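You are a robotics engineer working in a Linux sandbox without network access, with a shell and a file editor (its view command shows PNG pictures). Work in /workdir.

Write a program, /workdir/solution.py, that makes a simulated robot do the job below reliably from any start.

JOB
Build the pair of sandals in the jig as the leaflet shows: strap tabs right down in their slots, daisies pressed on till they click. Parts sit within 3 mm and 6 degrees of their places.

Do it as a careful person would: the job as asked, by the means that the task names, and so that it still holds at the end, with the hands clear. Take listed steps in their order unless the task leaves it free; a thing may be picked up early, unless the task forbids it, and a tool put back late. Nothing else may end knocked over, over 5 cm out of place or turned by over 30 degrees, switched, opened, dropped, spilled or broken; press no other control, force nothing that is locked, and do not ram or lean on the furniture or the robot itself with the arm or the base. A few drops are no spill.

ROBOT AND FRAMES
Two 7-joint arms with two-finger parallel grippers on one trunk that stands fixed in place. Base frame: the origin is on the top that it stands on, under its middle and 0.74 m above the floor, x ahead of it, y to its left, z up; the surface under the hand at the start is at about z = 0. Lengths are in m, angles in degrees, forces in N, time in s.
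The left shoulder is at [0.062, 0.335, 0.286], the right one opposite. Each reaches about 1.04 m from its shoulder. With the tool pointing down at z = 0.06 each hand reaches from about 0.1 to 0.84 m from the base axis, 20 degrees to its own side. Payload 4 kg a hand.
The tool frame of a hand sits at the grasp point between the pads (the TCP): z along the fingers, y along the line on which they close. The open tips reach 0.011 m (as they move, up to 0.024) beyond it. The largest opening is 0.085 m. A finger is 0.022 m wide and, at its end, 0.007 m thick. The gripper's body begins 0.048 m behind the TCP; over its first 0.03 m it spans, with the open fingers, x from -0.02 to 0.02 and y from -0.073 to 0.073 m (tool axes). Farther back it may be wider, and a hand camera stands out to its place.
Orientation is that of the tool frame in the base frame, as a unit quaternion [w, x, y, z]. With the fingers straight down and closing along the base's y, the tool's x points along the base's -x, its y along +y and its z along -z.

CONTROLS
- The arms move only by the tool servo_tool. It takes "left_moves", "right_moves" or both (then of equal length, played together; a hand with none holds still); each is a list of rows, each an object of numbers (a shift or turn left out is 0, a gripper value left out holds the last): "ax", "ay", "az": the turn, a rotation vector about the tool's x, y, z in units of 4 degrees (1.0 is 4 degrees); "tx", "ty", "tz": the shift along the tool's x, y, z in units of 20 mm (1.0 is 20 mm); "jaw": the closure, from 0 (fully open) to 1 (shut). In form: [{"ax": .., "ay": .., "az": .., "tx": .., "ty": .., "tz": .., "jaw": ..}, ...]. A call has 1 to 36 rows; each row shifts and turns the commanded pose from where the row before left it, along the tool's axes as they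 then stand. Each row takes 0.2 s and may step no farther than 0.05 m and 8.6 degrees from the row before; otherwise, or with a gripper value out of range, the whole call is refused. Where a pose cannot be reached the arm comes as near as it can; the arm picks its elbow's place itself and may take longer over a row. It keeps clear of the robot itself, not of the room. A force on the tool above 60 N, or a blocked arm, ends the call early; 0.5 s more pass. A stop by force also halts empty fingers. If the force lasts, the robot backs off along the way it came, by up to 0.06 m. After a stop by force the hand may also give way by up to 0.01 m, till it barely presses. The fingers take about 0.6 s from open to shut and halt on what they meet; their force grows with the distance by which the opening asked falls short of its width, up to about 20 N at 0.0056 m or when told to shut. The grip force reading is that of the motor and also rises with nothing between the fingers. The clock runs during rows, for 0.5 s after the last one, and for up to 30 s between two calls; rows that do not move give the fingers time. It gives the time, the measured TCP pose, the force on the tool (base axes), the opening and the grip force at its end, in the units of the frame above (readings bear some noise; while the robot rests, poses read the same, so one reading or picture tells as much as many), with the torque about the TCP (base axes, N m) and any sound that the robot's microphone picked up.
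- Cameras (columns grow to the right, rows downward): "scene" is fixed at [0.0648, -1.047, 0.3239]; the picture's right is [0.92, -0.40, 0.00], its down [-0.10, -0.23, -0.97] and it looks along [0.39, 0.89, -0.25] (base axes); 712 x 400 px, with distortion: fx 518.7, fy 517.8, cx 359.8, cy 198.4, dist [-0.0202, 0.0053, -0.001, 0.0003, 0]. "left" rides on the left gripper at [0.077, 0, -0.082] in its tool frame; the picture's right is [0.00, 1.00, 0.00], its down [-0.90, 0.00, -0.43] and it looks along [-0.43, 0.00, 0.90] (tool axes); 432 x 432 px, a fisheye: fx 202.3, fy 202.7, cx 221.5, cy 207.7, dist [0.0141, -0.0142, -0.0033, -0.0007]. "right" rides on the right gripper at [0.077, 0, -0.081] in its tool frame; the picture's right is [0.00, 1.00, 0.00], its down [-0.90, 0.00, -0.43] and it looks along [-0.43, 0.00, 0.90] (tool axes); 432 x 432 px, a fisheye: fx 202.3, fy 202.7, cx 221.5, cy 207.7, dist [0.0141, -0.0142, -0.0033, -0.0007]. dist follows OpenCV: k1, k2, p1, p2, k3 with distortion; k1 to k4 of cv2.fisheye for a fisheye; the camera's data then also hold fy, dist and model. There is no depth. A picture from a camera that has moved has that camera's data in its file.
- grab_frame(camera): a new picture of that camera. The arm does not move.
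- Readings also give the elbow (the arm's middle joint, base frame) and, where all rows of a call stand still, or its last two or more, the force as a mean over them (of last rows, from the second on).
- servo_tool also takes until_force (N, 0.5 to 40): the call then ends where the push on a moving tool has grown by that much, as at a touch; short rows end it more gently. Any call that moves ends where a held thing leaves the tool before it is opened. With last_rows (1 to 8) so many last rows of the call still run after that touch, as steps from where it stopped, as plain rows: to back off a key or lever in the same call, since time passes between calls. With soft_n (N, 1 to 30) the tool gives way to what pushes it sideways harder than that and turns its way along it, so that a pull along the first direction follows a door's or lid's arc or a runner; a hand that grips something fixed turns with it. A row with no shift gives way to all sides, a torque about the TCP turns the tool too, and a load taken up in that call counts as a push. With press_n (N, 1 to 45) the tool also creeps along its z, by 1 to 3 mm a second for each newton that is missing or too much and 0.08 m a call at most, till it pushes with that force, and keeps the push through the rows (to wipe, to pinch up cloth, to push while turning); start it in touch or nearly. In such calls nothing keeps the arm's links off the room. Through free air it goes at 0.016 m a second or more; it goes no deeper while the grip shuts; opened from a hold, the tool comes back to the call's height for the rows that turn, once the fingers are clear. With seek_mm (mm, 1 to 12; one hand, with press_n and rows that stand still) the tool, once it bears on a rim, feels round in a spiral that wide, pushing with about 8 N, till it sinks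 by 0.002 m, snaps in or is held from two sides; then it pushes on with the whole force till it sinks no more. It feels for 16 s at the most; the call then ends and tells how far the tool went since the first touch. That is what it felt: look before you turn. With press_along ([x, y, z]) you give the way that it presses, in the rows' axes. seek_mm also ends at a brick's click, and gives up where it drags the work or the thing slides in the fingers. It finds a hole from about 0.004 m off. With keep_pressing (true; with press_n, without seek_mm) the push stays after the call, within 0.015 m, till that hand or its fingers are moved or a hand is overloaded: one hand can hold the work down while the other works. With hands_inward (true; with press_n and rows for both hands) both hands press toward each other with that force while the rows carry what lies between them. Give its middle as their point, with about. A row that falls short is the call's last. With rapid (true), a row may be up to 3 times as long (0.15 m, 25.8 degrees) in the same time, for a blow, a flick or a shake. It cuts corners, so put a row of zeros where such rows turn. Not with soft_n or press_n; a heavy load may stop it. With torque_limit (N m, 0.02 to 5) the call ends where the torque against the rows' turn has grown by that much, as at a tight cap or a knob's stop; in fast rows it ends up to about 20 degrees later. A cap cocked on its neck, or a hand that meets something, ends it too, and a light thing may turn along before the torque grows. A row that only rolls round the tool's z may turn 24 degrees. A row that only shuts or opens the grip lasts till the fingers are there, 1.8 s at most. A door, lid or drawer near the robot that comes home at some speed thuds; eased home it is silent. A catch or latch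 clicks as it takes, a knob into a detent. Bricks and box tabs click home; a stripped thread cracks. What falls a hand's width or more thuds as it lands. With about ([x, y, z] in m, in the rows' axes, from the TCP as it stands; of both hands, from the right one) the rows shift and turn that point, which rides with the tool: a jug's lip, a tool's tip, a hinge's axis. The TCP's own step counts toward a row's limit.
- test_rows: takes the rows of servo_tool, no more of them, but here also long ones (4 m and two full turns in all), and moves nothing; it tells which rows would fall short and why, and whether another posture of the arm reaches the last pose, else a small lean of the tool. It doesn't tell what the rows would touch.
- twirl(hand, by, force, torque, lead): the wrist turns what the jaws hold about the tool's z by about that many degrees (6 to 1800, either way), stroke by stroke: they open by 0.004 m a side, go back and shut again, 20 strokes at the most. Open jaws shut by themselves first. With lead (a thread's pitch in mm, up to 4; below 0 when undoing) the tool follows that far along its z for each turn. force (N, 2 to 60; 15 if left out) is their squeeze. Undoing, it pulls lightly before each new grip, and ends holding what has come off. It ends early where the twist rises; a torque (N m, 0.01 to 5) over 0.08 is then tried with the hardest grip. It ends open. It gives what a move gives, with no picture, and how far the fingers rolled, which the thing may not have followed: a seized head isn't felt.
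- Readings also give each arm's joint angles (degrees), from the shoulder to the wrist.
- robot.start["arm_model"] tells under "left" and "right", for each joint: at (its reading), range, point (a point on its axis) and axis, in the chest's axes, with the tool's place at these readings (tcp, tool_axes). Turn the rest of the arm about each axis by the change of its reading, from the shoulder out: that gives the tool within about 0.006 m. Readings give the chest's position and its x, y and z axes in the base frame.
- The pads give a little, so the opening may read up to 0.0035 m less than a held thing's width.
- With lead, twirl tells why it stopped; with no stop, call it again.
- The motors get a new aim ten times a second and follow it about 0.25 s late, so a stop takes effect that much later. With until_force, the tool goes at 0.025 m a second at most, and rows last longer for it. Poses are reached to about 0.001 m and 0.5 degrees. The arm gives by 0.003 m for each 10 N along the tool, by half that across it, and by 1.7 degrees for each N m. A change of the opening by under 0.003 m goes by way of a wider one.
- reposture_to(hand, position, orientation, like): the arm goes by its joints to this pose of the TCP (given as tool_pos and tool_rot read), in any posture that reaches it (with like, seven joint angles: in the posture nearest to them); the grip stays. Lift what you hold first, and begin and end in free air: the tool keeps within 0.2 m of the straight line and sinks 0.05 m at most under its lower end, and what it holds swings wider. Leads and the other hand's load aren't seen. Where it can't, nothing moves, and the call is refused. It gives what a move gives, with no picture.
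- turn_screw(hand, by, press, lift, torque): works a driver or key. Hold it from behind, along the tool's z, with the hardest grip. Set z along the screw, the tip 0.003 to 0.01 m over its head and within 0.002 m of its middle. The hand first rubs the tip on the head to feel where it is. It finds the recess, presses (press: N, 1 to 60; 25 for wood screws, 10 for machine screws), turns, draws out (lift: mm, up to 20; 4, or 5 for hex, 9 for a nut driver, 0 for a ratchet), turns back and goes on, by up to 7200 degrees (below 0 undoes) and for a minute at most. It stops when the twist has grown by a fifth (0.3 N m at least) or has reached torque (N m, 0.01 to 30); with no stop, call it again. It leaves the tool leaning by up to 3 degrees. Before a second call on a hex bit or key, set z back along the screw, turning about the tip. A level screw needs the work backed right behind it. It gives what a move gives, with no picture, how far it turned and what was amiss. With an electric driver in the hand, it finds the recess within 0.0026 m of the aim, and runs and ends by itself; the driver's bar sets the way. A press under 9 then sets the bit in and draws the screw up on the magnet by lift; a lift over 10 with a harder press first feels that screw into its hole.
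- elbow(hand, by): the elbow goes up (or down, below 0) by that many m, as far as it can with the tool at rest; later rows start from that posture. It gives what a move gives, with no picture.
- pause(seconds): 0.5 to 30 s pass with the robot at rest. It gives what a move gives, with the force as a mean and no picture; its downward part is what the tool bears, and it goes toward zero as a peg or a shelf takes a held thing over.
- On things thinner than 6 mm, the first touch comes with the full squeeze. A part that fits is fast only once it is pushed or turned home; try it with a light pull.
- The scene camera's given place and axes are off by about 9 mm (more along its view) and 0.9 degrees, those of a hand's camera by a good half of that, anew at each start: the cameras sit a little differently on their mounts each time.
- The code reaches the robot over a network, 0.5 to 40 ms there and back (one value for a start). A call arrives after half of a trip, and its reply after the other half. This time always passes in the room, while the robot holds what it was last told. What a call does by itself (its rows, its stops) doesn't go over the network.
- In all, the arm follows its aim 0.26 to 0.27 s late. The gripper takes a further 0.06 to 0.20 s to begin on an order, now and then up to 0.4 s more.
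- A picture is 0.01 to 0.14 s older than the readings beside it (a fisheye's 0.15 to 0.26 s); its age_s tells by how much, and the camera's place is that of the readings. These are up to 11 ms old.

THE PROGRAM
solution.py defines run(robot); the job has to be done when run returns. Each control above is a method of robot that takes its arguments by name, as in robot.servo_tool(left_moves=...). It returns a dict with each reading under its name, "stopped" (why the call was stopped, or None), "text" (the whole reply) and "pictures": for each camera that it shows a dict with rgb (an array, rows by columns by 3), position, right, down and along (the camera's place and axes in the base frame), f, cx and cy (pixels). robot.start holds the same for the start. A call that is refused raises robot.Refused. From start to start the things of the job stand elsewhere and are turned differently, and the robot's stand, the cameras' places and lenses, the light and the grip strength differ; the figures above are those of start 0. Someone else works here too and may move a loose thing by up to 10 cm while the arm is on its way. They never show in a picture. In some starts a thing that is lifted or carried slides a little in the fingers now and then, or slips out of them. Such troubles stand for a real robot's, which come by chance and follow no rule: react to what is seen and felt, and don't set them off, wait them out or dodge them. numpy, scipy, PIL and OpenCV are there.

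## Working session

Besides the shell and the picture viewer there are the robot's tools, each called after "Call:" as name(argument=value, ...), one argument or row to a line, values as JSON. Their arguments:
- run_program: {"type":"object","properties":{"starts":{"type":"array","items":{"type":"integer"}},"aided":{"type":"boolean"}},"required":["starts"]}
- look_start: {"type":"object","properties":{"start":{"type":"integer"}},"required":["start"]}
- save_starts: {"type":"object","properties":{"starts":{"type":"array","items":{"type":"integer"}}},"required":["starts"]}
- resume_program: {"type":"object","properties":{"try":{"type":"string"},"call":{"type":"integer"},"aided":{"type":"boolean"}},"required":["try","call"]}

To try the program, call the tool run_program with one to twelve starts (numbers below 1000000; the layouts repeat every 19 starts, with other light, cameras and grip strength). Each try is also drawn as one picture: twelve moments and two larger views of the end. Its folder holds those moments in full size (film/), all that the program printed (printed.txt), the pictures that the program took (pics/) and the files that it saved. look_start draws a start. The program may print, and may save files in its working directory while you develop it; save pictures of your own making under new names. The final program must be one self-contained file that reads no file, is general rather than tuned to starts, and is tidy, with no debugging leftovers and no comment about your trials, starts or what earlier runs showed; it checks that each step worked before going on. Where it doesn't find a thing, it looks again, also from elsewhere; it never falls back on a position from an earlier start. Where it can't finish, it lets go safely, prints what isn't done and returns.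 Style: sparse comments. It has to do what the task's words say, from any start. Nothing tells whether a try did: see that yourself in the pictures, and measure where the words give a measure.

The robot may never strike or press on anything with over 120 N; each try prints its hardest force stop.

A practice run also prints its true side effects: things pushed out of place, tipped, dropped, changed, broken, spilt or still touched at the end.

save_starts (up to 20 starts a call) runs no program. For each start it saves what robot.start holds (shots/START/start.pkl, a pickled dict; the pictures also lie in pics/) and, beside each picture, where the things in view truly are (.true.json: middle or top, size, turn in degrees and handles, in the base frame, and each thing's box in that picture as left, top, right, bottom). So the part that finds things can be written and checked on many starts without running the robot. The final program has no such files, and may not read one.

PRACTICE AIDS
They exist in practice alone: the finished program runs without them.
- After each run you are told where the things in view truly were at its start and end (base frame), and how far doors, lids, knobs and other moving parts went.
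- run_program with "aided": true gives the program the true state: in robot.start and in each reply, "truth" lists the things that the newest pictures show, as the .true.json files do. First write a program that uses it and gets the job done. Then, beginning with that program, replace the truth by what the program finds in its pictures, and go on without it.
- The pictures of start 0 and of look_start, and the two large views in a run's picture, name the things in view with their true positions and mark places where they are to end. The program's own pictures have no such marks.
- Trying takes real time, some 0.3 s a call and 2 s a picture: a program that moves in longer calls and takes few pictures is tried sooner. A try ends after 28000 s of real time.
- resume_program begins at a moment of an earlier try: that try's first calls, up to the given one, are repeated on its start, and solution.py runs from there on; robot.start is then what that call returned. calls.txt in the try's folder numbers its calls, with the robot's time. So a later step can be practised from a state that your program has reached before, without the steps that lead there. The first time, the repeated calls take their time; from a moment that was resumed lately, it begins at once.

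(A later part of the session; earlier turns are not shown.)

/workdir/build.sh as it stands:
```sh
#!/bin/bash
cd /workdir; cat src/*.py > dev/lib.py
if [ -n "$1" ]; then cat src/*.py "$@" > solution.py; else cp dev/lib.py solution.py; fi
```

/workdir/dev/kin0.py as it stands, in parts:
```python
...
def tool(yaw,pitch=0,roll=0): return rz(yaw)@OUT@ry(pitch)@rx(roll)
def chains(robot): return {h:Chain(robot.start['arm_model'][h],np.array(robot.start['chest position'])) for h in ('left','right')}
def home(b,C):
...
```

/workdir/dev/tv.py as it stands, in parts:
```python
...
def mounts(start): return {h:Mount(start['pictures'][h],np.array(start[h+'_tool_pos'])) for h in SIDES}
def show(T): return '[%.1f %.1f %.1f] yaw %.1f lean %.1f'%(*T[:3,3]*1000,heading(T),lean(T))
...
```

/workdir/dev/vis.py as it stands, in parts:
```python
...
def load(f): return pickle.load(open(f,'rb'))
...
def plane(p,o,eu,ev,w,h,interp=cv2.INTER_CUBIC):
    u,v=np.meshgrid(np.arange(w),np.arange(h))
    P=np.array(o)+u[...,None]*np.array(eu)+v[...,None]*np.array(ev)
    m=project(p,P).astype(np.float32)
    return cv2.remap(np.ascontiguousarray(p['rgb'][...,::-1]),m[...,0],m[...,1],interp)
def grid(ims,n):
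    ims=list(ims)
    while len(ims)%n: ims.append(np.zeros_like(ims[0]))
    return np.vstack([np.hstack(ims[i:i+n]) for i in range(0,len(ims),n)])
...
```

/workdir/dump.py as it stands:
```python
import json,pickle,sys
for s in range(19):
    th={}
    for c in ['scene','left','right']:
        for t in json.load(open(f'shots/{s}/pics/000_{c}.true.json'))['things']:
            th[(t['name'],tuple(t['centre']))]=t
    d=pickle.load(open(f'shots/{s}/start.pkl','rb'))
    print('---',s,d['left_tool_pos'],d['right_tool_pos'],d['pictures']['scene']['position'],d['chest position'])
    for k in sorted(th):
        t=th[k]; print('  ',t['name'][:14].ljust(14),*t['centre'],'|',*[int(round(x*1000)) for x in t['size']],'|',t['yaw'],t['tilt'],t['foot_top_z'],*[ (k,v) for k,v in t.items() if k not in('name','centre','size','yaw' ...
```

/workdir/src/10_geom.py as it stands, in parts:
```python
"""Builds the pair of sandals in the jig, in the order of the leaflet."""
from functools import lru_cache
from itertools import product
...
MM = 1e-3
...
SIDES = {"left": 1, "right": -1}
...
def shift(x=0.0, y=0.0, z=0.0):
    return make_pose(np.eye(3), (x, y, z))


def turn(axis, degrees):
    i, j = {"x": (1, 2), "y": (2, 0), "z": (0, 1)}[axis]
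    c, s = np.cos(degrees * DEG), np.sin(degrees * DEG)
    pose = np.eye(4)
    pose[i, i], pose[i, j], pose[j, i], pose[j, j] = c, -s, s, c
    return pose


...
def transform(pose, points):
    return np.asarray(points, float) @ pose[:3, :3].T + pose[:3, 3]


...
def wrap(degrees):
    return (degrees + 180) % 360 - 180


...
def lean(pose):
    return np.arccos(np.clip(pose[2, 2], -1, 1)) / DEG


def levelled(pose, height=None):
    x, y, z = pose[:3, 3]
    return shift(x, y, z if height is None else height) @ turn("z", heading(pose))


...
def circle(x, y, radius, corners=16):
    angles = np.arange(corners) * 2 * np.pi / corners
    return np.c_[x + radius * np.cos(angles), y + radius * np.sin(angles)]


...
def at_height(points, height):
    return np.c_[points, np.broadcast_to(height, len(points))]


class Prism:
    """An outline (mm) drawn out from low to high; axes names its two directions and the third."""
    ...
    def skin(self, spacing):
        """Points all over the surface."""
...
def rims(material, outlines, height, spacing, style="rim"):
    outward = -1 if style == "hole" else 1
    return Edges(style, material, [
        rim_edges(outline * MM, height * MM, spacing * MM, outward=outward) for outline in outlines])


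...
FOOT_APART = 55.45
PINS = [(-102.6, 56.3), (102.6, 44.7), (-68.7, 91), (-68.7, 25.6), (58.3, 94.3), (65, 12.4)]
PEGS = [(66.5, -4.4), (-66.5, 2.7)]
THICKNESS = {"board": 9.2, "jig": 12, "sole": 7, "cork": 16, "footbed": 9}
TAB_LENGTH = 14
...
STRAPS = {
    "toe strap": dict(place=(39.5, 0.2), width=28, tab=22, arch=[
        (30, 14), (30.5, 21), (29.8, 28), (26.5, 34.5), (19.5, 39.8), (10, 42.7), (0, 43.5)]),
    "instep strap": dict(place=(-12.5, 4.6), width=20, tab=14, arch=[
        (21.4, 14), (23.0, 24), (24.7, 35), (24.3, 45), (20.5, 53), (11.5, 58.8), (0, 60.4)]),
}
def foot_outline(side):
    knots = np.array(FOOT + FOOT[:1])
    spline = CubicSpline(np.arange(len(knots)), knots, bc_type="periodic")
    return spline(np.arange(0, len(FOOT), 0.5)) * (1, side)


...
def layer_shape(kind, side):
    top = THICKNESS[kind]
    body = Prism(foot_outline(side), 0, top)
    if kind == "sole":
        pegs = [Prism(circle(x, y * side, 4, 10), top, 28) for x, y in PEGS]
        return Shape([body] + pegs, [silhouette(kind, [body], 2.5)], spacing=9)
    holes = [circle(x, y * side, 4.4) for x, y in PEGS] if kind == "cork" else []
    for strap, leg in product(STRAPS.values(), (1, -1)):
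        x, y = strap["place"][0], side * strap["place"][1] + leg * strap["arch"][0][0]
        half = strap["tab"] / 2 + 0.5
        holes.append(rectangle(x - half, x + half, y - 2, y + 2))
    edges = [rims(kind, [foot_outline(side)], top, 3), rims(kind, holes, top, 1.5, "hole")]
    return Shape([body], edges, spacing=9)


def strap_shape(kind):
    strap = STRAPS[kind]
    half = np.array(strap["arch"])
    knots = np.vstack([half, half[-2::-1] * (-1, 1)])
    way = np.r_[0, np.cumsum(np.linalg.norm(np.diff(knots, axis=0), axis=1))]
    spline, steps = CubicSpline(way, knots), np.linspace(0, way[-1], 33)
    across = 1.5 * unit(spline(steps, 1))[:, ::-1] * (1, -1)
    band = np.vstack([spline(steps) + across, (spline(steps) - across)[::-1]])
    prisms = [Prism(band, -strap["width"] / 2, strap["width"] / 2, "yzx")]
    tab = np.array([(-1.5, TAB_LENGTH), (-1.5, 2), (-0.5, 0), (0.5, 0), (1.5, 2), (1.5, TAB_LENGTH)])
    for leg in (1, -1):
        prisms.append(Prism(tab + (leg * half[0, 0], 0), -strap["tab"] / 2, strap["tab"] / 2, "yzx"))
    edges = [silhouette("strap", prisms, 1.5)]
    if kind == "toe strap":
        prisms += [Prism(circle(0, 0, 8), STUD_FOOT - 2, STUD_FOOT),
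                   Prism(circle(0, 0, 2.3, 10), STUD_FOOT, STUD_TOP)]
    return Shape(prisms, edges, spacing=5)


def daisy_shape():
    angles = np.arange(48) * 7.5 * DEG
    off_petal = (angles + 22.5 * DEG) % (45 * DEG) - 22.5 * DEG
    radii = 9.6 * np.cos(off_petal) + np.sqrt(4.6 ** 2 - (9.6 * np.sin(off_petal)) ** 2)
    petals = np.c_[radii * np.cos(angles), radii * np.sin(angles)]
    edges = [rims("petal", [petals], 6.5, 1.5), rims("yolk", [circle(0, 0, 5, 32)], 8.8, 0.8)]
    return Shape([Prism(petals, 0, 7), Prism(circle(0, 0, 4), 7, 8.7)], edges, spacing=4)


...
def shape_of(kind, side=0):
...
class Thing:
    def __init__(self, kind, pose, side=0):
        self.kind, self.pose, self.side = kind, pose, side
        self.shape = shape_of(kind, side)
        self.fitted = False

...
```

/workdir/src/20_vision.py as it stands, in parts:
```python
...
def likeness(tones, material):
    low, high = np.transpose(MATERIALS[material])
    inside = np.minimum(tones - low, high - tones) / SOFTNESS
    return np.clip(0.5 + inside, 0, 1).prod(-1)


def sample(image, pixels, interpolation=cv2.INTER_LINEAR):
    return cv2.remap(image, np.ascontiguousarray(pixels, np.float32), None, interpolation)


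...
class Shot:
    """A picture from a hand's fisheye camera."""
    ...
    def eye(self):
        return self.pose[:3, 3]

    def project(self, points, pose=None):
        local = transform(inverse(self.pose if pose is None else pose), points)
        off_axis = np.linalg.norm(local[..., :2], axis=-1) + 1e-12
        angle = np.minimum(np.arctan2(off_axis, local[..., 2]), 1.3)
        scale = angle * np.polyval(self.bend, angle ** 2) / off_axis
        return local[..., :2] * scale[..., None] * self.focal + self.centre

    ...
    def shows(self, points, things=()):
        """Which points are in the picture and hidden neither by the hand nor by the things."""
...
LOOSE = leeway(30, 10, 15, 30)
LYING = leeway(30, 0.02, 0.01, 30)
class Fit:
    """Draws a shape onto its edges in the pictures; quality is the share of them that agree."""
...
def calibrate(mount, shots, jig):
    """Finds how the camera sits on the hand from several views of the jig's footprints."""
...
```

View /workdir/v/a.png

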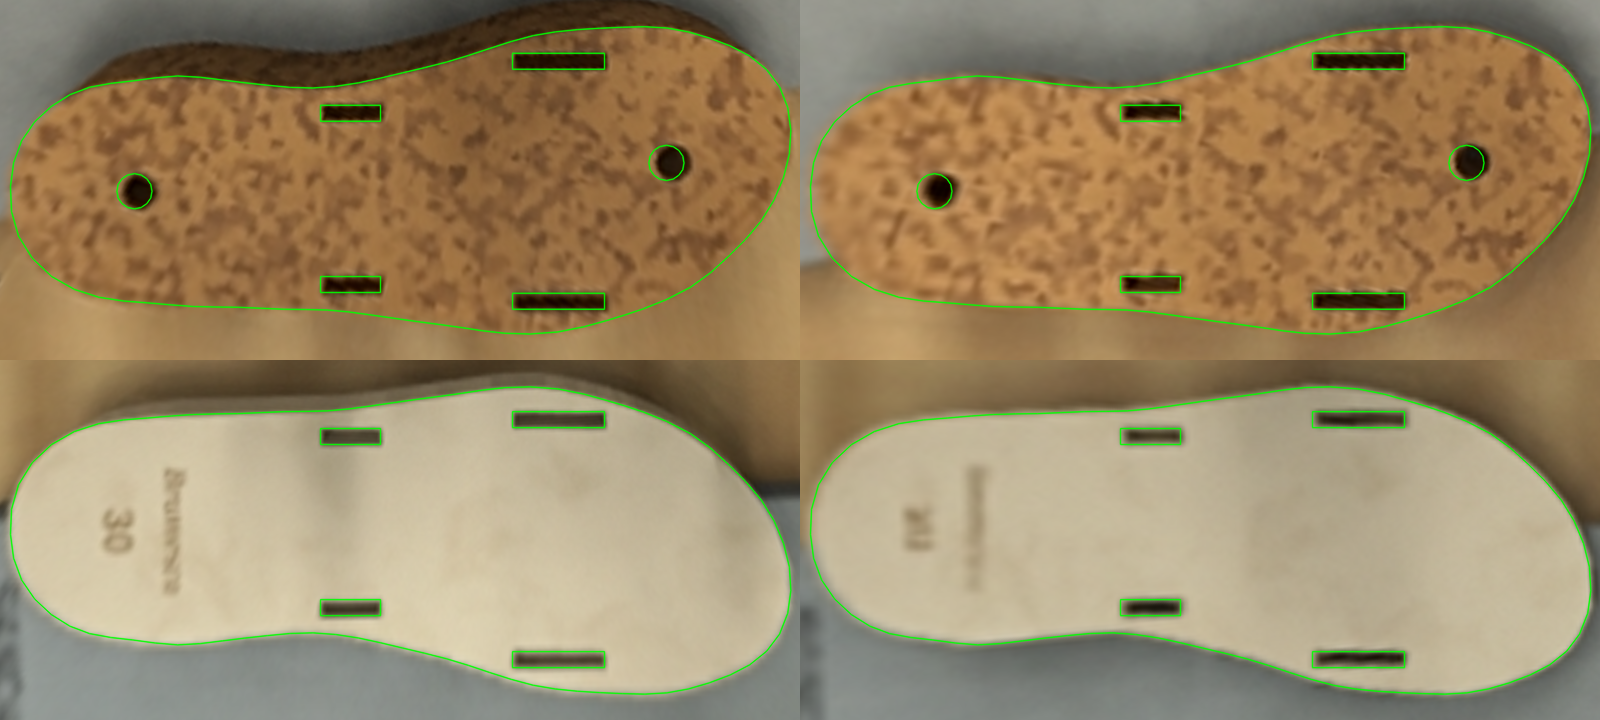

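```bash
cd /workdir && python3 - <<'E'
import re
s=open('src/10_geom.py').read()
s=s.replace("PEGS = [(66.5, -4.4), (-66.5, 2.7)]","PEGS = [(68, -4.5), (-65, 2.6)]").replace('"sole": 7,','"sole": 8,')
s=s.replace("""place=(39.5, 0.2), width=28, tab=22, arch=[
        (30, 14), (30.5, 21), (29.8, 28), (26.5, 34.5), (19.5, 39.8), (10, 42.7), (0, 43.5)]""","""place=(40, 0.25), width=27.7, tab=22, span=30, arch=[
        (30.4, 14), (30.5, 21), (29.8, 28), (26.3, 34.3), (19.5, 39.8), (10, 42.6), (0, 43.7)]""")
s=s.replace("""place=(-12.5, 4.6), width=20, tab=14, arch=[
        (21.4, 14), (23.0, 24), (24.7, 35), (24.3, 45), (20.5, 53), (11.5, 58.8), (0, 60.4)]""","""place=(-12, 4.45), width=19.6, tab=14, span=21.5, arch=[
        (21.8, 14), (23.2, 24), (24.9, 35), (24, 45), (19.8, 52.4), (11.3, 58.3), (0, 60.2)]""")
s=s.replace('leg * strap["arch"][0][0]','leg * strap["span"]').replace("(leg * half[0, 0], 0)",'(leg * strap["span"], 0)').replace("across = 1.5 * unit","across = 1.15 * unit")
s=s.replace('rims("petal", [petals], 6.5, 1.5), rims("yolk", [circle(0, 0, 5, 32)], 8.8, 0.8)','rims("petal", [petals], 7.4, 1.5), rims("yolk", [circle(0, 0, 5.1, 32)], 9.1, 0.8)').replace("Prism(petals, 0, 7), Prism(circle(0, 0, 4), 7, 8.7)","Prism(petals, 0, 7.3), Prism(circle(0, 0, 4), 7.3, 9)")
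open('src/10_geom.py','w').write(s)
import pickle,numpy as np
st=pickle.load(open('shots/0/start.pkl','rb'))
print(st.keys())
for h in ('left','right'):
    m=st['arm_model'][h]; print(h,{k:np.round(v,3).tolist() for k,v in m.items()})
E
python3 dump.py 2>/dev/null | grep -e jig -e leafl | awk '{printf "%s %s %s %s;", $2,$3,$4,$11; if(NR%2==0)print ""}'; cat runs/007_start20/j.txt
```

```text
dict_keys(['stopped', 'text', 'clock', 'left_tool_pos', 'left_tool_rot', 'left_wrist_force', 'left_ft_torque', 'left_gripper_width', 'left_finger_force', 'left_joint angles', 'left_elbow', 'right_tool_pos', 'right_tool_rot', 'right_wrist_force', 'right_ft_torque', 'right_gripper_width', 'right_finger_force', 'right_joint angles', 'right_elbow', 'chest position', 'chest axes', 'pictures', 'arm_model'])
jig 0.286 -0.11 -90.0;leaflet 0.594 -0.11 -90.0;
jig 0.336 -0.01 -90.0;leaflet 0.644 -0.01 -90.0;
jig 0.286 -0.11 -90.0;leaflet 0.594 -0.11 -90.0;
jig 0.336 -0.06 -90.0;leaflet 0.647 -0.033 -90.0;
jig 0.336 -0.01 -90.0;leaflet 0.644 -0.01 -90.0;
jig 0.336 -0.16 -90.0;leaflet 0.644 -0.16 -90.0;
jig 0.336 -0.21 -90.0;leaflet 0.649 -0.208 -91.0;
jig 0.336 -0.11 -90.0;leaflet 0.644 -0.11 -90.0;
jig 0.286 -0.16 -90.0;leaflet 0.594 -0.16 -90.0;
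jig 0.336 -0.11 -90.0;leaflet 0.644 -0.11 -90.0;
jig 0.336 -0.21 -90.0;leaflet 0.644 -0.21 -90.0;
jig 0.336 -0.21 -90.0;leaflet 0.644 -0.21 -90.0;
jig 0.241 -0.097 88.0;leaflet 0.594 -0.11 -90.0;
jig 0.294 -0.149 -1.0;leaflet 0.648 -0.186 -91.0;
jig 0.336 -0.16 -90.0;leaflet 0.644 -0.16 -90.0;
jig 0.336 -0.01 -90.0;leaflet 0.644 -0.01 -90.0;
jig 0.336 -0.16 -90.0;leaflet 0.644 -0.16 -90.0;
jig 0.286 -0.11 -90.0;leaflet 0.601 -0.066 -89.0;
jig 0.336 -0.01 -90.0;leaflet 0.644 -0.01 -90.0;
jig_left0 [27.5, 36.5, -27.4, 106.8, 23.9, 42.7, 57.9]
jig_left1 [46.3, 43.0, -7.8, 79.0, 4.6, 78.2, -3.7]
jig_left2 [65.5, 34.9, 14.2, 106.7, -12.6, 40.0, -78.1]
jig_left3 [54.9, 18.6, 6.1, 85.5, -1.8, 76.0, -37.8]
sur_left0 [12.6, 17.6, 24.9, 90.6, -7.8, 73.5, 13.5]
sur_left1 [18.1, -12.6, 18.2, 120.3, 4.2, 72.0, -1.6]
jig_right0 [25.2, 34.9, -27.1, 109.2, 23.1, 41.3, 58.1]
jig_right1 [44.6, 41.1, -7.6, 82.7, 4.5, 76.2, -3.5]
jig_right2 [64.3, 33.5, 14.5, 109.6, -12.7, 38.8, -78.0]
jig_right3 [53.5, 16.5, 6.8, 88.7, -2.2, 74.7, -37.3]
sur_right0 [11.5, 18.0, 26.8, 89.8, -8.0, 74.1, 16.6]
sur_right1 [18.1, -12.6, 22.7, 120.5, 5.0, 71.3, 2.5]Traceback (most recent call last):
  File "<stdin>", line 17, in <module>
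    return _wrapfunc(a, 'round', decimals=decimals, out=out)
    return _wrapit(obj, method, *args, **kwds)
    result = getattr(arr, method)(*args, **kwds)
numpy._core._exceptions._UFuncOutputCastingError: Cannot cast ufunc 'multiply' output from dtype('float64') to dtype('bool') with casting rule 'same_kind'
```

```bash
cd /workdir && python3 - <<'E'
import pickle,numpy as np
st=pickle.load(open('shots/0/start.pkl','rb'))
for h in ('left','right'): print(h,st['arm_model'][h])
print({k:v for k,v in st['arm_model'].items() if k not in('left','right')})
print({k:v for k,v in st['pictures']['left'].items() if k!='rgb'})
E
python3 dump.py 2>/dev/null | grep -e '---' -e strap -e daisy | cut -c1-62 | sed -e 's/--- \([0-9]*\).*/\n\1/' -e 's/|[^|]*|//' -e 's/instep strap/I/; s/toe strap/T/; s/daisy/D/; s/\[.*//' | tr -s ' ' | tr '\n' ';' | sed 's/;;/\n/g'; tail -5 runs/007_start20/calls.txt
```

```text
left {'at': [25.97, 23.26, -26.51, 89.91, 10.82, 69.38, 125.55], 'range': [[-175.0, 175.0], [-126.0, 126.0], [-175.0, 175.0], [2.0, 145.0], [-175.0, 175.0], [-117.0, 117.0], [-175.0, 175.0]], 'point': [[0.06, 0.33, -0.1283], [0.0624, 0.3348, 0.0], [0.1398, 0.3042, 0.1933], [0.2097, 0.2638, 0.3877], [0.3183, 0.1011, 0.3155], [0.3758, 0.0203, 0.2782], [0.3756, 0.0201, 0.1107]], 'axis': [[0.0, 0.0, -1.0], [0.4379, 0.899, 0.0], [0.3551, -0.1729, 0.9187], [0.7605, 0.625, -0.1763], [0.5442, -0.7615, -0.352], [0.8135, 0.5816, -0.0005], [-0.0003, -0.0005, -1.0]], 'slides': [False, False, False, False, False, False, False], 'tcp': [0.3756, 0.0201, -0.0313], 'tool_axes': [[-1.0, -0.0002, 0.0003], [-0.0002, 1.0, -0.0005], [-0.0003, -0.0005, -1.0]]}
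right {'at': [-50.93, 40.64, -92.46, 96.28, 40.69, 86.8, 134.97], 'range': [[-175.0, 175.0], [-126.0, 126.0], [-175.0, 175.0], [2.0, 145.0], [-175.0, 175.0], [-117.0, 117.0], [-175.0, 175.0]], 'point': [[0.06, -0.33, -0.1283], [0.0558, -0.3334, 0.0], [0.1372, -0.4438, 0.1597], [0.2203, -0.5466, 0.3235], [0.3642, -0.3958, 0.3161], [0.4388, -0.3208, 0.3102], [0.4388, -0.3207, 0.1428]], 'axis': [[0.0, 0.0, 1.0], [0.7764, 0.6303, 0.0], [-0.4105, 0.5056, -0.7588], [-0.5111, 0.5616, 0.6507], [-0.7057, -0.7064, 0.0553], [-0.7075, 0.7068, -0.0004], [-0.0006, -0.0001, 1.0]], 'slides': [False, False, False, False, False, False, False], 'tcp': [0.4389, -0.3207, 0.0007], 'tool_axes': [[-1.0, 0.0001, -0.0006], [0.0001, 1.0, 0.0001], [0.0006, 0.0001, -1.0]]}
{}
{'position': array([0.299 , 0.0199, 0.336 ]), 'right': array([ 1.e-04,  1.e+00, -5.e-04]), 'down': array([9.028e-01, 1.000e-04, 4.301e-01]), 'along': array([ 4.301e-01, -6.000e-04, -9.028e-01]), 'f': 202.3, 'cx': 221.5, 'cy': 207.7, 'fy': 202.7, 'dist': array([ 0.0141, -0.0142, -0.0033, -0.0007]), 'model': 'fisheye', 'age_s': 0.24}
;0; D 0.447 -0.056 0.014 -49.0 0 ; D 0.456 0.169 0.014 64.0 0 ; I 0.525 -0.489 0.01 110.0 90 ; I 0.541 0.153 0.031 75.0 0 ; T 0.455 -0.378 0.035 142.0 3 ; T 0.521 0.297 0.026 75.0 0 
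1; D 0.515 0.027 0.014 -111.0 0 ; D 0.619 -0.279 0.005 -74.0 0 ; I 0.594 -0.386 0.031 -47.0 0 ; I 0.656 0.222 0.031 168.0 178 ; T 0.509 -0.23 0.037 -90.0 0 ; T 0.601 0.358 0.026 94.0 0 
2; D 0.426 -0.324 0.014 89.0 0 ; D 0.461 -0.043 0.014 140.0 0 ; I 0.366 -0.432 0.04 162.0 0 ; I 0.459 0.11 0.042 -90.0 0 ; T 0.511 -0.369 0.03 -136.0 9 ; T 0.511 0.262 0.026 78.0 0 
3; D 0.579 0.248 0.005 -158.0 0 ; D 0.683 -0.388 0.005 -159.0 0 ; I 0.488 0.202 0.04 -130.0 0 ; I 0.572 -0.428 0.01 -91.0 90 ; T 0.496 -0.198 0.035 132.0 0 ; T 0.508 0.395 0.03 86.0 9 
4; D 0.407 -0.387 0.014 -68.0 0 ; D 0.608 0.247 0.005 0.0 0 ; I 0.474 0.197 0.04 -82.0 0 ; I 0.567 -0.409 0.031 -164.0 0 ; T 0.509 -0.23 0.037 -90.0 0 ; T 0.66 0.342 0.014 -71.0 90 
5; D 0.425 0.179 0.014 138.0 0 ; D 0.51 -0.189 0.014 -151.0 0 ; I 0.42 -0.537 0.04 -116.0 0 ; I 0.455 0.101 0.04 -30.0 0 ; T 0.501 -0.427 0.035 -14.0 0 ; T 0.55 0.148 0.03 48.0 9 
6; D 0.509 -0.25 0.014 -11.0 0 ; D 0.697 0.079 0.005 150.0 0 ; I 0.472 -0.59 0.04 71.0 0 ; I 0.509 0.01 0.042 -90.0 0 ; T 0.509 0.13 0.037 -90.0 0 ; T 0.572 -0.47 0.026 45.0 0 
7; D 0.434 -0.409 0.014 -18.0 0 ; D 0.484 0.003 0.014 -155.0 0 ; I 0.47 -0.51 0.04 101.0 0 ; I 0.557 0.147 0.031 107.0 0 ; T 0.479 0.285 0.035 -95.0 0 ; T 0.557 -0.374 0.026 -96.0 0 
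8; D 0.455 -0.005 0.014 -141.0 0 ; D 0.534 -0.431 0.005 -94.0 0 ; I 0.519 -0.491 0.01 -95.0 90 ; I 0.536 0.104 0.031 -48.0 0 ; T 0.459 -0.38 0.037 -90.0 0 ; T 0.544 0.191 0.026 -120.0 0 
9; D 0.487 -0.563 0.013 -46.0 39 ; D 0.498 -0.029 0.014 -44.0 0 ; I 0.443 -0.416 0.019 105.0 90 ; I 0.519 0.02 0.019 50.0 90 ; T 0.489 -0.255 0.035 88.0 0 ; T 0.519 0.194 0.03 -7.0 9 
10; D 0.484 -0.205 0.014 -73.0 0 ; D 0.61 0.17 0.005 176.0 0 ; I 0.492 -0.516 0.04 47.0 0 ; I 0.509 0.01 0.042 -90.0 0 ; T 0.509 -0.43 0.037 -90.0 0 ; T 0.58 0.242 0.014 121.0 90 
11; D 0.483 -0.095 0.014 -162.0 0 ; D 0.51 -0.264 0.014 91.0 0 ; I 0.471 -0.007 0.04 99.0 0 ; I 0.482 -0.627 0.04 134.0 0 ; T 0.527 -0.465 0.031 -142.0 11 ; T 0.587 0.128 0.026 -21.0 0 
12; D 0.423 0.013 0.014 96.0 0 ; D 0.553 0.141 0.005 27.0 0 ; I 0.459 0.11 0.042 -90.0 0 ; I 0.549 -0.452 0.031 48.0 0 ; T 0.459 -0.33 0.037 -90.0 0 ; T 0.551 0.246 0.014 140.0 90 
13; D 0.576 -0.47 0.005 18.0 0 ; D 0.623 0.147 0.005 -63.0 0 ; I 0.475 -0.57 0.04 87.0 0 ; I 0.509 0.06 0.042 -90.0 0 ; T 0.509 -0.38 0.037 -90.0 0 ; T 0.518 0.152 0.03 12.0 9 
14; D 0.598 -0.415 0.005 -41.0 0 ; D 0.671 0.178 0.005 114.0 0 ; I 0.473 0.046 0.04 67.0 0 ; I 0.602 -0.477 0.031 -170.0 0 ; T 0.509 -0.38 0.037 -90.0 0 ; T 0.573 0.129 0.026 -140.0 0 
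15; D 0.486 -0.093 0.014 -146.0 0 ; D 0.514 0.02 0.014 35.0 0 ; I 0.476 -0.433 0.019 -8.0 90 ; I 0.58 0.238 0.031 18.0 0 ; T 0.509 0.33 0.037 -90.0 0 ; T 0.571 -0.276 0.026 -51.0 0 
16; D 0.61 -0.414 0.005 142.0 0 ; D 0.617 0.169 0.005 20.0 0 ; I 0.568 0.111 0.031 5.0 0 ; I 0.58 -0.55 0.031 -179.0 0 ; T 0.509 -0.38 0.037 -90.0 0 ; T 0.53 0.245 0.03 -5.0 9 
17; D 0.457 -0.148 0.014 4.0 0 ; I 0.524 0.192 0.031 29.0 0 ; I 0.549 -0.412 0.031 -43.0 0 ; T 0.459 -0.33 0.037 -90.0 0 ; T 0.465 0.343 0.03 31.0 9 
18; D 0.499 0.078 0.014 -51.0 0 ; D 0.505 -0.44 0.014 78.0 0 ; I 0.581 0.233 0.031 25.0 0 ; I 0.647 -0.366 0.031 151.0 176 ; T 0.478 0.431 0.03 68.0 9 ; T 0.509 -0.23 0.037 -90.0 0 ;25 48.5 s grab_frame
26 51.5 s servo_tool
27 51.5 s grab_frame
28 53.5 s servo_tool
29 53.5 s grab_frame
```

```bash
cd /workdir && cat > src/30_find.py <<'E'


# ---------------------------------------------------------------- finding things

class Plan:
    """The pictures laid over each other on a level plane."""

    CELL = 2.5 * MM
    CORNER = np.array([0.0, -0.9])
    CELLS = (360, 720)

    def __init__(self, shots, height, screens=()):
        self.height = height
        cells = np.moveaxis(np.indices(self.CELLS), 0, -1)
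        points = at_height((self.CORNER + cells * self.CELL).reshape(-1, 2), height)
        points = points.reshape(*self.CELLS, 3)
        sparse = points[2::4, 2::4]
        self.tones, self.weights = [], []
        for shot in shots:
            seen = shot.shows(sparse.reshape(-1, 3), screens).reshape(sparse.shape[:2])
            detail = (shot.eye[2] - height) / np.linalg.norm(sparse - shot.eye, axis=2) ** 3
            weight = ndimage.binary_erosion(seen) * np.minimum(detail, 12) ** 3
            self.weights.append(np.kron(weight, np.ones((4, 4))))
            self.tones.append(shot.tones(sample(shot.rgb, shot.project(points))))

    def blend(self, layers):
        return sum(w * layer for w, layer in zip(self.weights, layers)) / (sum(self.weights) + 1e-9)

    def material(self, name):
        return self.blend([likeness(tones, name) for tones in self.tones])

    def bare_table(self):
        return np.max([likeness(tones, "wood") * (weight > 1)
                       for tones, weight in zip(self.tones, self.weights)], 0)

    @cached_property
    def steps(self):
        """Edge strength as a complex number whose angle is twice that of the edge's normal."""
        layers = []
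        for tones in self.tones:
            dx, dy = np.gradient(tones * (2, 2, 1), axis=(0, 1))
            layers.append(((dx + 1j * dy) ** 2).sum(2) / ((dx ** 2 + dy ** 2).sum(2) + 0.01))
        return ndimage.gaussian_filter(self.blend(layers), 1)

    def stencils(self, outline, angle, margin):
        """The turned outline's inside, a band round it, and its edge as in `steps`."""
        points = outline @ turn("z", angle)[:2, :2].T / self.CELL
        half = (np.abs(points).max(0) + margin / self.CELL + 2).astype(int)
        inside = np.zeros(2 * half + 1, np.uint8)
        cv2.fillPoly(inside, [np.round((points + half)[:, ::-1] * 16).astype(np.int32)], 1, shift=4)
        away = cv2.distanceTransform(1 - inside, cv2.DIST_L2, 5) * self.CELL
        dx, dy = np.gradient(ndimage.gaussian_filter(inside.astype(float), 1))
        return [stencil / np.abs(stencil).sum()
                for stencil in (inside, (away > 0) & (away <= margin), (dx + 1j * dy) ** 2)]

    def best_poses(self, score, angles, count):
        """The poses at the highest peaks of score(angle), which is a layer of the plan."""
        scores = np.array([score(angle) for angle in angles], np.float32)
        poses = []
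        for _ in range(count):
            a, i, j = np.unravel_index(scores.argmax(), scores.shape)
            if poses and scores[a, i, j] < 0.1:
                break
            x, y = self.CORNER + np.array([i, j]) * self.CELL
            poses.append(shift(x, y, self.height) @ turn("z", angles[a]))
            alike = np.abs(wrap(np.array(angles) - angles[a])) < 60
            scores[alike, max(i - 8, 0):i + 9, max(j - 8, 0):j + 9] = 0
        return poses

    def outlines(self, outline, layer, angles, count, margin=8 * MM):
        """Where the outline best encloses the layer."""
        def score(angle):
            inside, band, edge = self.stencils(outline, angle, margin)
            support = correlate(self.steps.real, edge.real) + correlate(self.steps.imag, edge.imag)
            filled = correlate(layer, inside)
            return filled * (filled - correlate(layer, band) + 3 * support)
        return self.best_poses(score, angles, count)


def correlate(layer, stencil):
    return cv2.filter2D(np.ascontiguousarray(layer, np.float32), -1, stencil.astype(np.float32),
                        borderType=cv2.BORDER_CONSTANT)


def best_shots(shots, thing, screens=(), count=3):
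    """The pictures that show the thing in most detail."""
    points = transform(thing.pose, thing.shape.skin[::12])

    def detail(shot):
        return shot.shows(points, screens).mean() ** 2 / np.linalg.norm(shot.eye - thing.middle)

    ranked = sorted(shots, key=detail, reverse=True)[:count]
    return [shot for shot in ranked if detail(shot) > 0.4 * detail(ranked[0])]


def confirmed(candidates, shots, screens, spread=LOOSE, reaches=(6, 4, 3, 2)):
    """The candidates fitted to the pictures, the best first and none twice."""
    for thing in candidates:
        views = best_shots(shots, thing, screens)
        if views:
            fit = Fit(thing.shape, views, thing.pose, spread, reaches, screens)
            thing.pose, thing.quality = fit.pose, fit.quality
    kept = []
    for thing in sorted(candidates, key=lambda thing: -thing.quality):
        if all(np.linalg.norm(thing.middle - other.middle) > 0.02 for other in kept):
            kept.append(thing)
    return kept


def find_jig(shots):
    top = THICKNESS["board"] + THICKNESS["jig"]
    plan = Plan(shots, top * MM)
    blue, plate = plan.material("blue"), plan.material("plate")

    def score(angle):
        stencils = [plan.stencils((foot_outline(side) + (0, side * FOOT_APART)) * MM, angle, 0.012)
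                    for side in (1, -1)]
        return sum(correlate(blue, inside - band) + correlate(plate, band - inside)
                   for inside, band, _ in stencils)

    jig = Thing("jig", levelled(plan.best_poses(score, range(0, 360, 4), 1)[0], THICKNESS["board"] * MM))
    return confirmed([jig], best_shots(shots, jig, count=1), (), LYING, (12, 6, 3, 2))[0]


def find_furniture(shots):
    """The board, the leaflet and the wall behind the table."""
    plan = Plan(shots, THICKNESS["board"] * MM)
    table = Plan(shots, 0).bare_table()
    covered = np.maximum(1 - table, plan.material("board"))
    pose = plan.outlines(shape_of("board").prisms[0].outline, covered, range(-12, 13), 1, 0.02)[0]
    board = Thing("board", levelled(pose, 0))
    fit = Fit(board.shape, shots, board.pose, LYING)
    board.pose, board.quality = fit.pose, fit.quality
    return board, table


def find_layers(kind, side, shots, screens, plan):
    poses = plan.outlines(foot_outline(side) * MM, plan.material(kind), range(0, 360, 6), 6)
    return confirmed([Thing(kind, pose @ shift(z=-THICKNESS[kind] * MM), side) for pose in poses],
                     shots, screens)
E
sed -i 's/from functools import lru_cache/from functools import cached_property, lru_cache/; s/self.fitted = False/self.quality = 0.0/' src/10_geom.py
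cat >> dev/tv.py <<'E'
def truth(st):
    import json
    out={}
    for f in sorted(glob.glob(f'/workdir/shots/{st%19}/pics/*.true.json')):
        T=json.load(open(f)); T=T['things'] if isinstance(T,dict) else T
        for t in T: out[t['name'],tuple(t['centre'])]=t
    return list(out.values())
def survey(st):
    d=f'/workdir/runs/007_start{st}/'; s0=load(d+'start.pkl'); M=mounts(s0); S={}
    for f in glob.glob(d+'*[0-9].pkl'):
        p=load(f); S[f.split('/')[-1][:-4]]=Shot(p,M[p['hand']],p['width'])
    for h in SIDES: S['start_'+h]=Shot(s0['pictures'][h],M[h],0.085)
    return M,S
def versus(thing,T):
    key={'cork':'cork','sole':'sole'}.get(thing.kind,thing.kind); side={1:'left',-1:'right',0:''}[thing.side]
    c=[t for t in T if key in t['name'] and side in t['name']]
    t=min(c,key=lambda t:np.linalg.norm(t['centre']-thing.middle)); d=(thing.middle-t['centre'])*1e3
    return '%s%+d q%.2f d=%.0f,%.0f,%.0f lean %.0f/%d'%(thing.kind[:4],thing.side,thing.quality,*d,lean(thing.pose),t['tilt'])
E
./build.sh; cat > /tmp/a.py <<'E'
import sys;sys.path.insert(0,'dev')
from tv import *
ims=[]
for st in (20,24,31,36):
    M,S=survey(st); T=truth(st); t=time.time()
    jig=find_jig([S[k] for k in ('start_left','start_right','sur_left1','sur_right1')]); print(st,versus(jig,T),show(jig.pose),time.time()-t)
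    for h in SIDES: print(calibrate(M[h],[S[f'jig_{h}{i}'] for i in range(4)],jig.pose)[1])
    shots=list(S.values()); t=time.time()
    board,table=find_furniture(shots); print(versus(board,T),time.time()-t)
    plan=Plan(shots,0.018)
    for kind,side in product(('sole','cork','footbed'),(1,-1)):
        t=time.time(); c=find_layers(kind,side,shots,(),plan); print([versus(x,T) for x in c[:2]],'%.1f'%(time.time()-t))
    ims+=[np.dstack([table]*3),np.dstack([abs(plan.steps)*1.5,plan.material('footbed'),plan.material('cork')*.5])]
cv2.imwrite('v/a.png',grid([i[::-1,::-1]*255 for i in ims],2))
E
python3 /tmp/a.py
```

```text
20 jig+0 q0.90 d=2,3,0 lean 0/0 [341.5 -6.5 9.2] yaw 0.0 lean 0.0 4.059164762496948
0.9274958902551785
0.939995460952276
boar+0 q0.37 d=1,1,-1 lean 0/0 3.2709085941314697
['sole+1 q0.76 d=1,1,-2 lean 1/0', 'sole+1 q0.39 d=1,-472,0 lean 5/0'] 3.6
['sole-1 q0.96 d=0,-1,-1 lean 0/0', 'sole-1 q0.31 d=1,478,1 lean 1/0'] 3.3
['cork+1 q0.72 d=-1,1,-1 lean 1/0', 'cork+1 q0.43 d=-36,-640,-4 lean 7/0'] 3.2
['cork-1 q0.77 d=-0,-1,-3 lean 7/7', 'cork-1 q0.40 d=33,641,-2 lean 1/7'] 3.4
['foot+1 q0.75 d=-1,1,-3 lean 0/0', 'foot+1 q0.41 d=8,-738,-2 lean 1/0'] 3.2
['foot-1 q0.95 d=0,-0,-2 lean 0/0', 'foot-1 q0.36 d=-10,733,-3 lean 1/0'] 3.2
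24 jig+0 q0.91 d=0,-3,0 lean 0/0 [339.2 -163.0 9.2] yaw -0.1 lean 0.0 3.9846835136413574
0.935747370127342
0.9436747451035635
boar+0 q0.33 d=1,1,-1 lean 0/0 2.8462891578674316
['sole+1 q0.80 d=0,-0,-1 lean 0/0', 'sole+1 q0.39 d=106,-486,-1 lean 8/0'] 3.2
['sole-1 q0.88 d=0,0,-2 lean 1/0', 'sole-1 q0.43 d=-100,480,0 lean 4/0'] 3.2
['cork+1 q0.60 d=-0,1,-1 lean 1/0', 'cork+1 q0.38 d=-67,-646,-7 lean 2/0'] 3.0
['cork-1 q0.80 d=-0,0,-1 lean 8/7', 'cork-1 q0.36 d=64,655,0 lean 0/7'] 2.9
['foot+1 q0.69 d=-2,2,-3 lean 11/11', 'foot+1 q0.40 d=-103,-749,0 lean 1/11'] 2.9
['foot-1 q0.95 d=-0,-0,-2 lean 0/0', 'foot-1 q0.36 d=103,745,-6 lean 10/0'] 3.0
31 jig+0 q0.87 d=2,-5,0 lean 0/0 [240.4 -102.3 9.2] yaw 177.1 lean 0.0 3.630755662918091
0.9529664822720554
0.9504926964505852
boar+0 q0.33 d=1,-1,-1 lean 0/0 2.496492624282837
['sole+1 q0.81 d=1,0,-2 lean 1/0', 'sole+1 q0.45 d=2,-477,2 lean 1/0'] 3.2
['sole-1 q0.90 d=2,-0,0 lean 1/0', 'sole-1 q0.37 d=2,479,-2 lean 2/0'] 3.0
['cork+1 q0.71 d=-0,-1,1 lean 1/0', 'cork+1 q0.37 d=111,-611,-7 lean 17/0'] 3.1
['cork-1 q0.83 d=1,1,-1 lean 1/0', 'cork-1 q0.34 d=-111,613,0 lean 1/0'] 2.9
['foot+1 q0.71 d=-2,-1,-1 lean 4/4', 'foot+1 q0.39 d=30,-779,4 lean 1/4'] 2.9
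['foot-1 q0.82 d=1,0,-1 lean 0/0', 'foot-1 q0.38 d=-27,773,-5 lean 6/0'] 3.0
36 jig+0 q0.79 d=1,6,0 lean 0/0 [290.3 -104.5 9.2] yaw 0.6 lean 0.0 3.794281244277954
0.9331767235845266
0.9445089720627555
boar+0 q0.45 d=0,1,-1 lean 0/0 2.8974783420562744
['sole+1 q0.94 d=0,1,-2 lean 0/0', 'sole+1 q0.41 d=1,-473,1 lean 1/0'] 3.2
['sole-1 q0.96 d=1,-1,-0 lean 0/0', 'sole-1 q0.41 d=1,474,-2 lean 5/0'] 2.9
['cork+1 q0.76 d=0,-1,1 lean 1/0', 'cork+1 q0.24 d=20,3,-2 lean 3/0'] 2.9
['cork-1 q0.42 d=-78,651,3 lean 1/6', 'cork-1 q0.37 d=-1,-3,-5 lean 4/6'] 2.9
['foot+1 q0.81 d=-1,0,-2 lean 0/0', 'foot+1 q0.38 d=39,-716,-1 lean 1/0'] 3.0
['foot-1 q0.84 d=0,-0,-1 lean 1/0', 'foot-1 q0.40 d=-39,711,-2 lean 4/0'] 3.1[ WARN:0@106.346] global loadsave.cpp:1063 imwrite_ Unsupported depth image for selected encoder is fallbacked to CV_8U.
```

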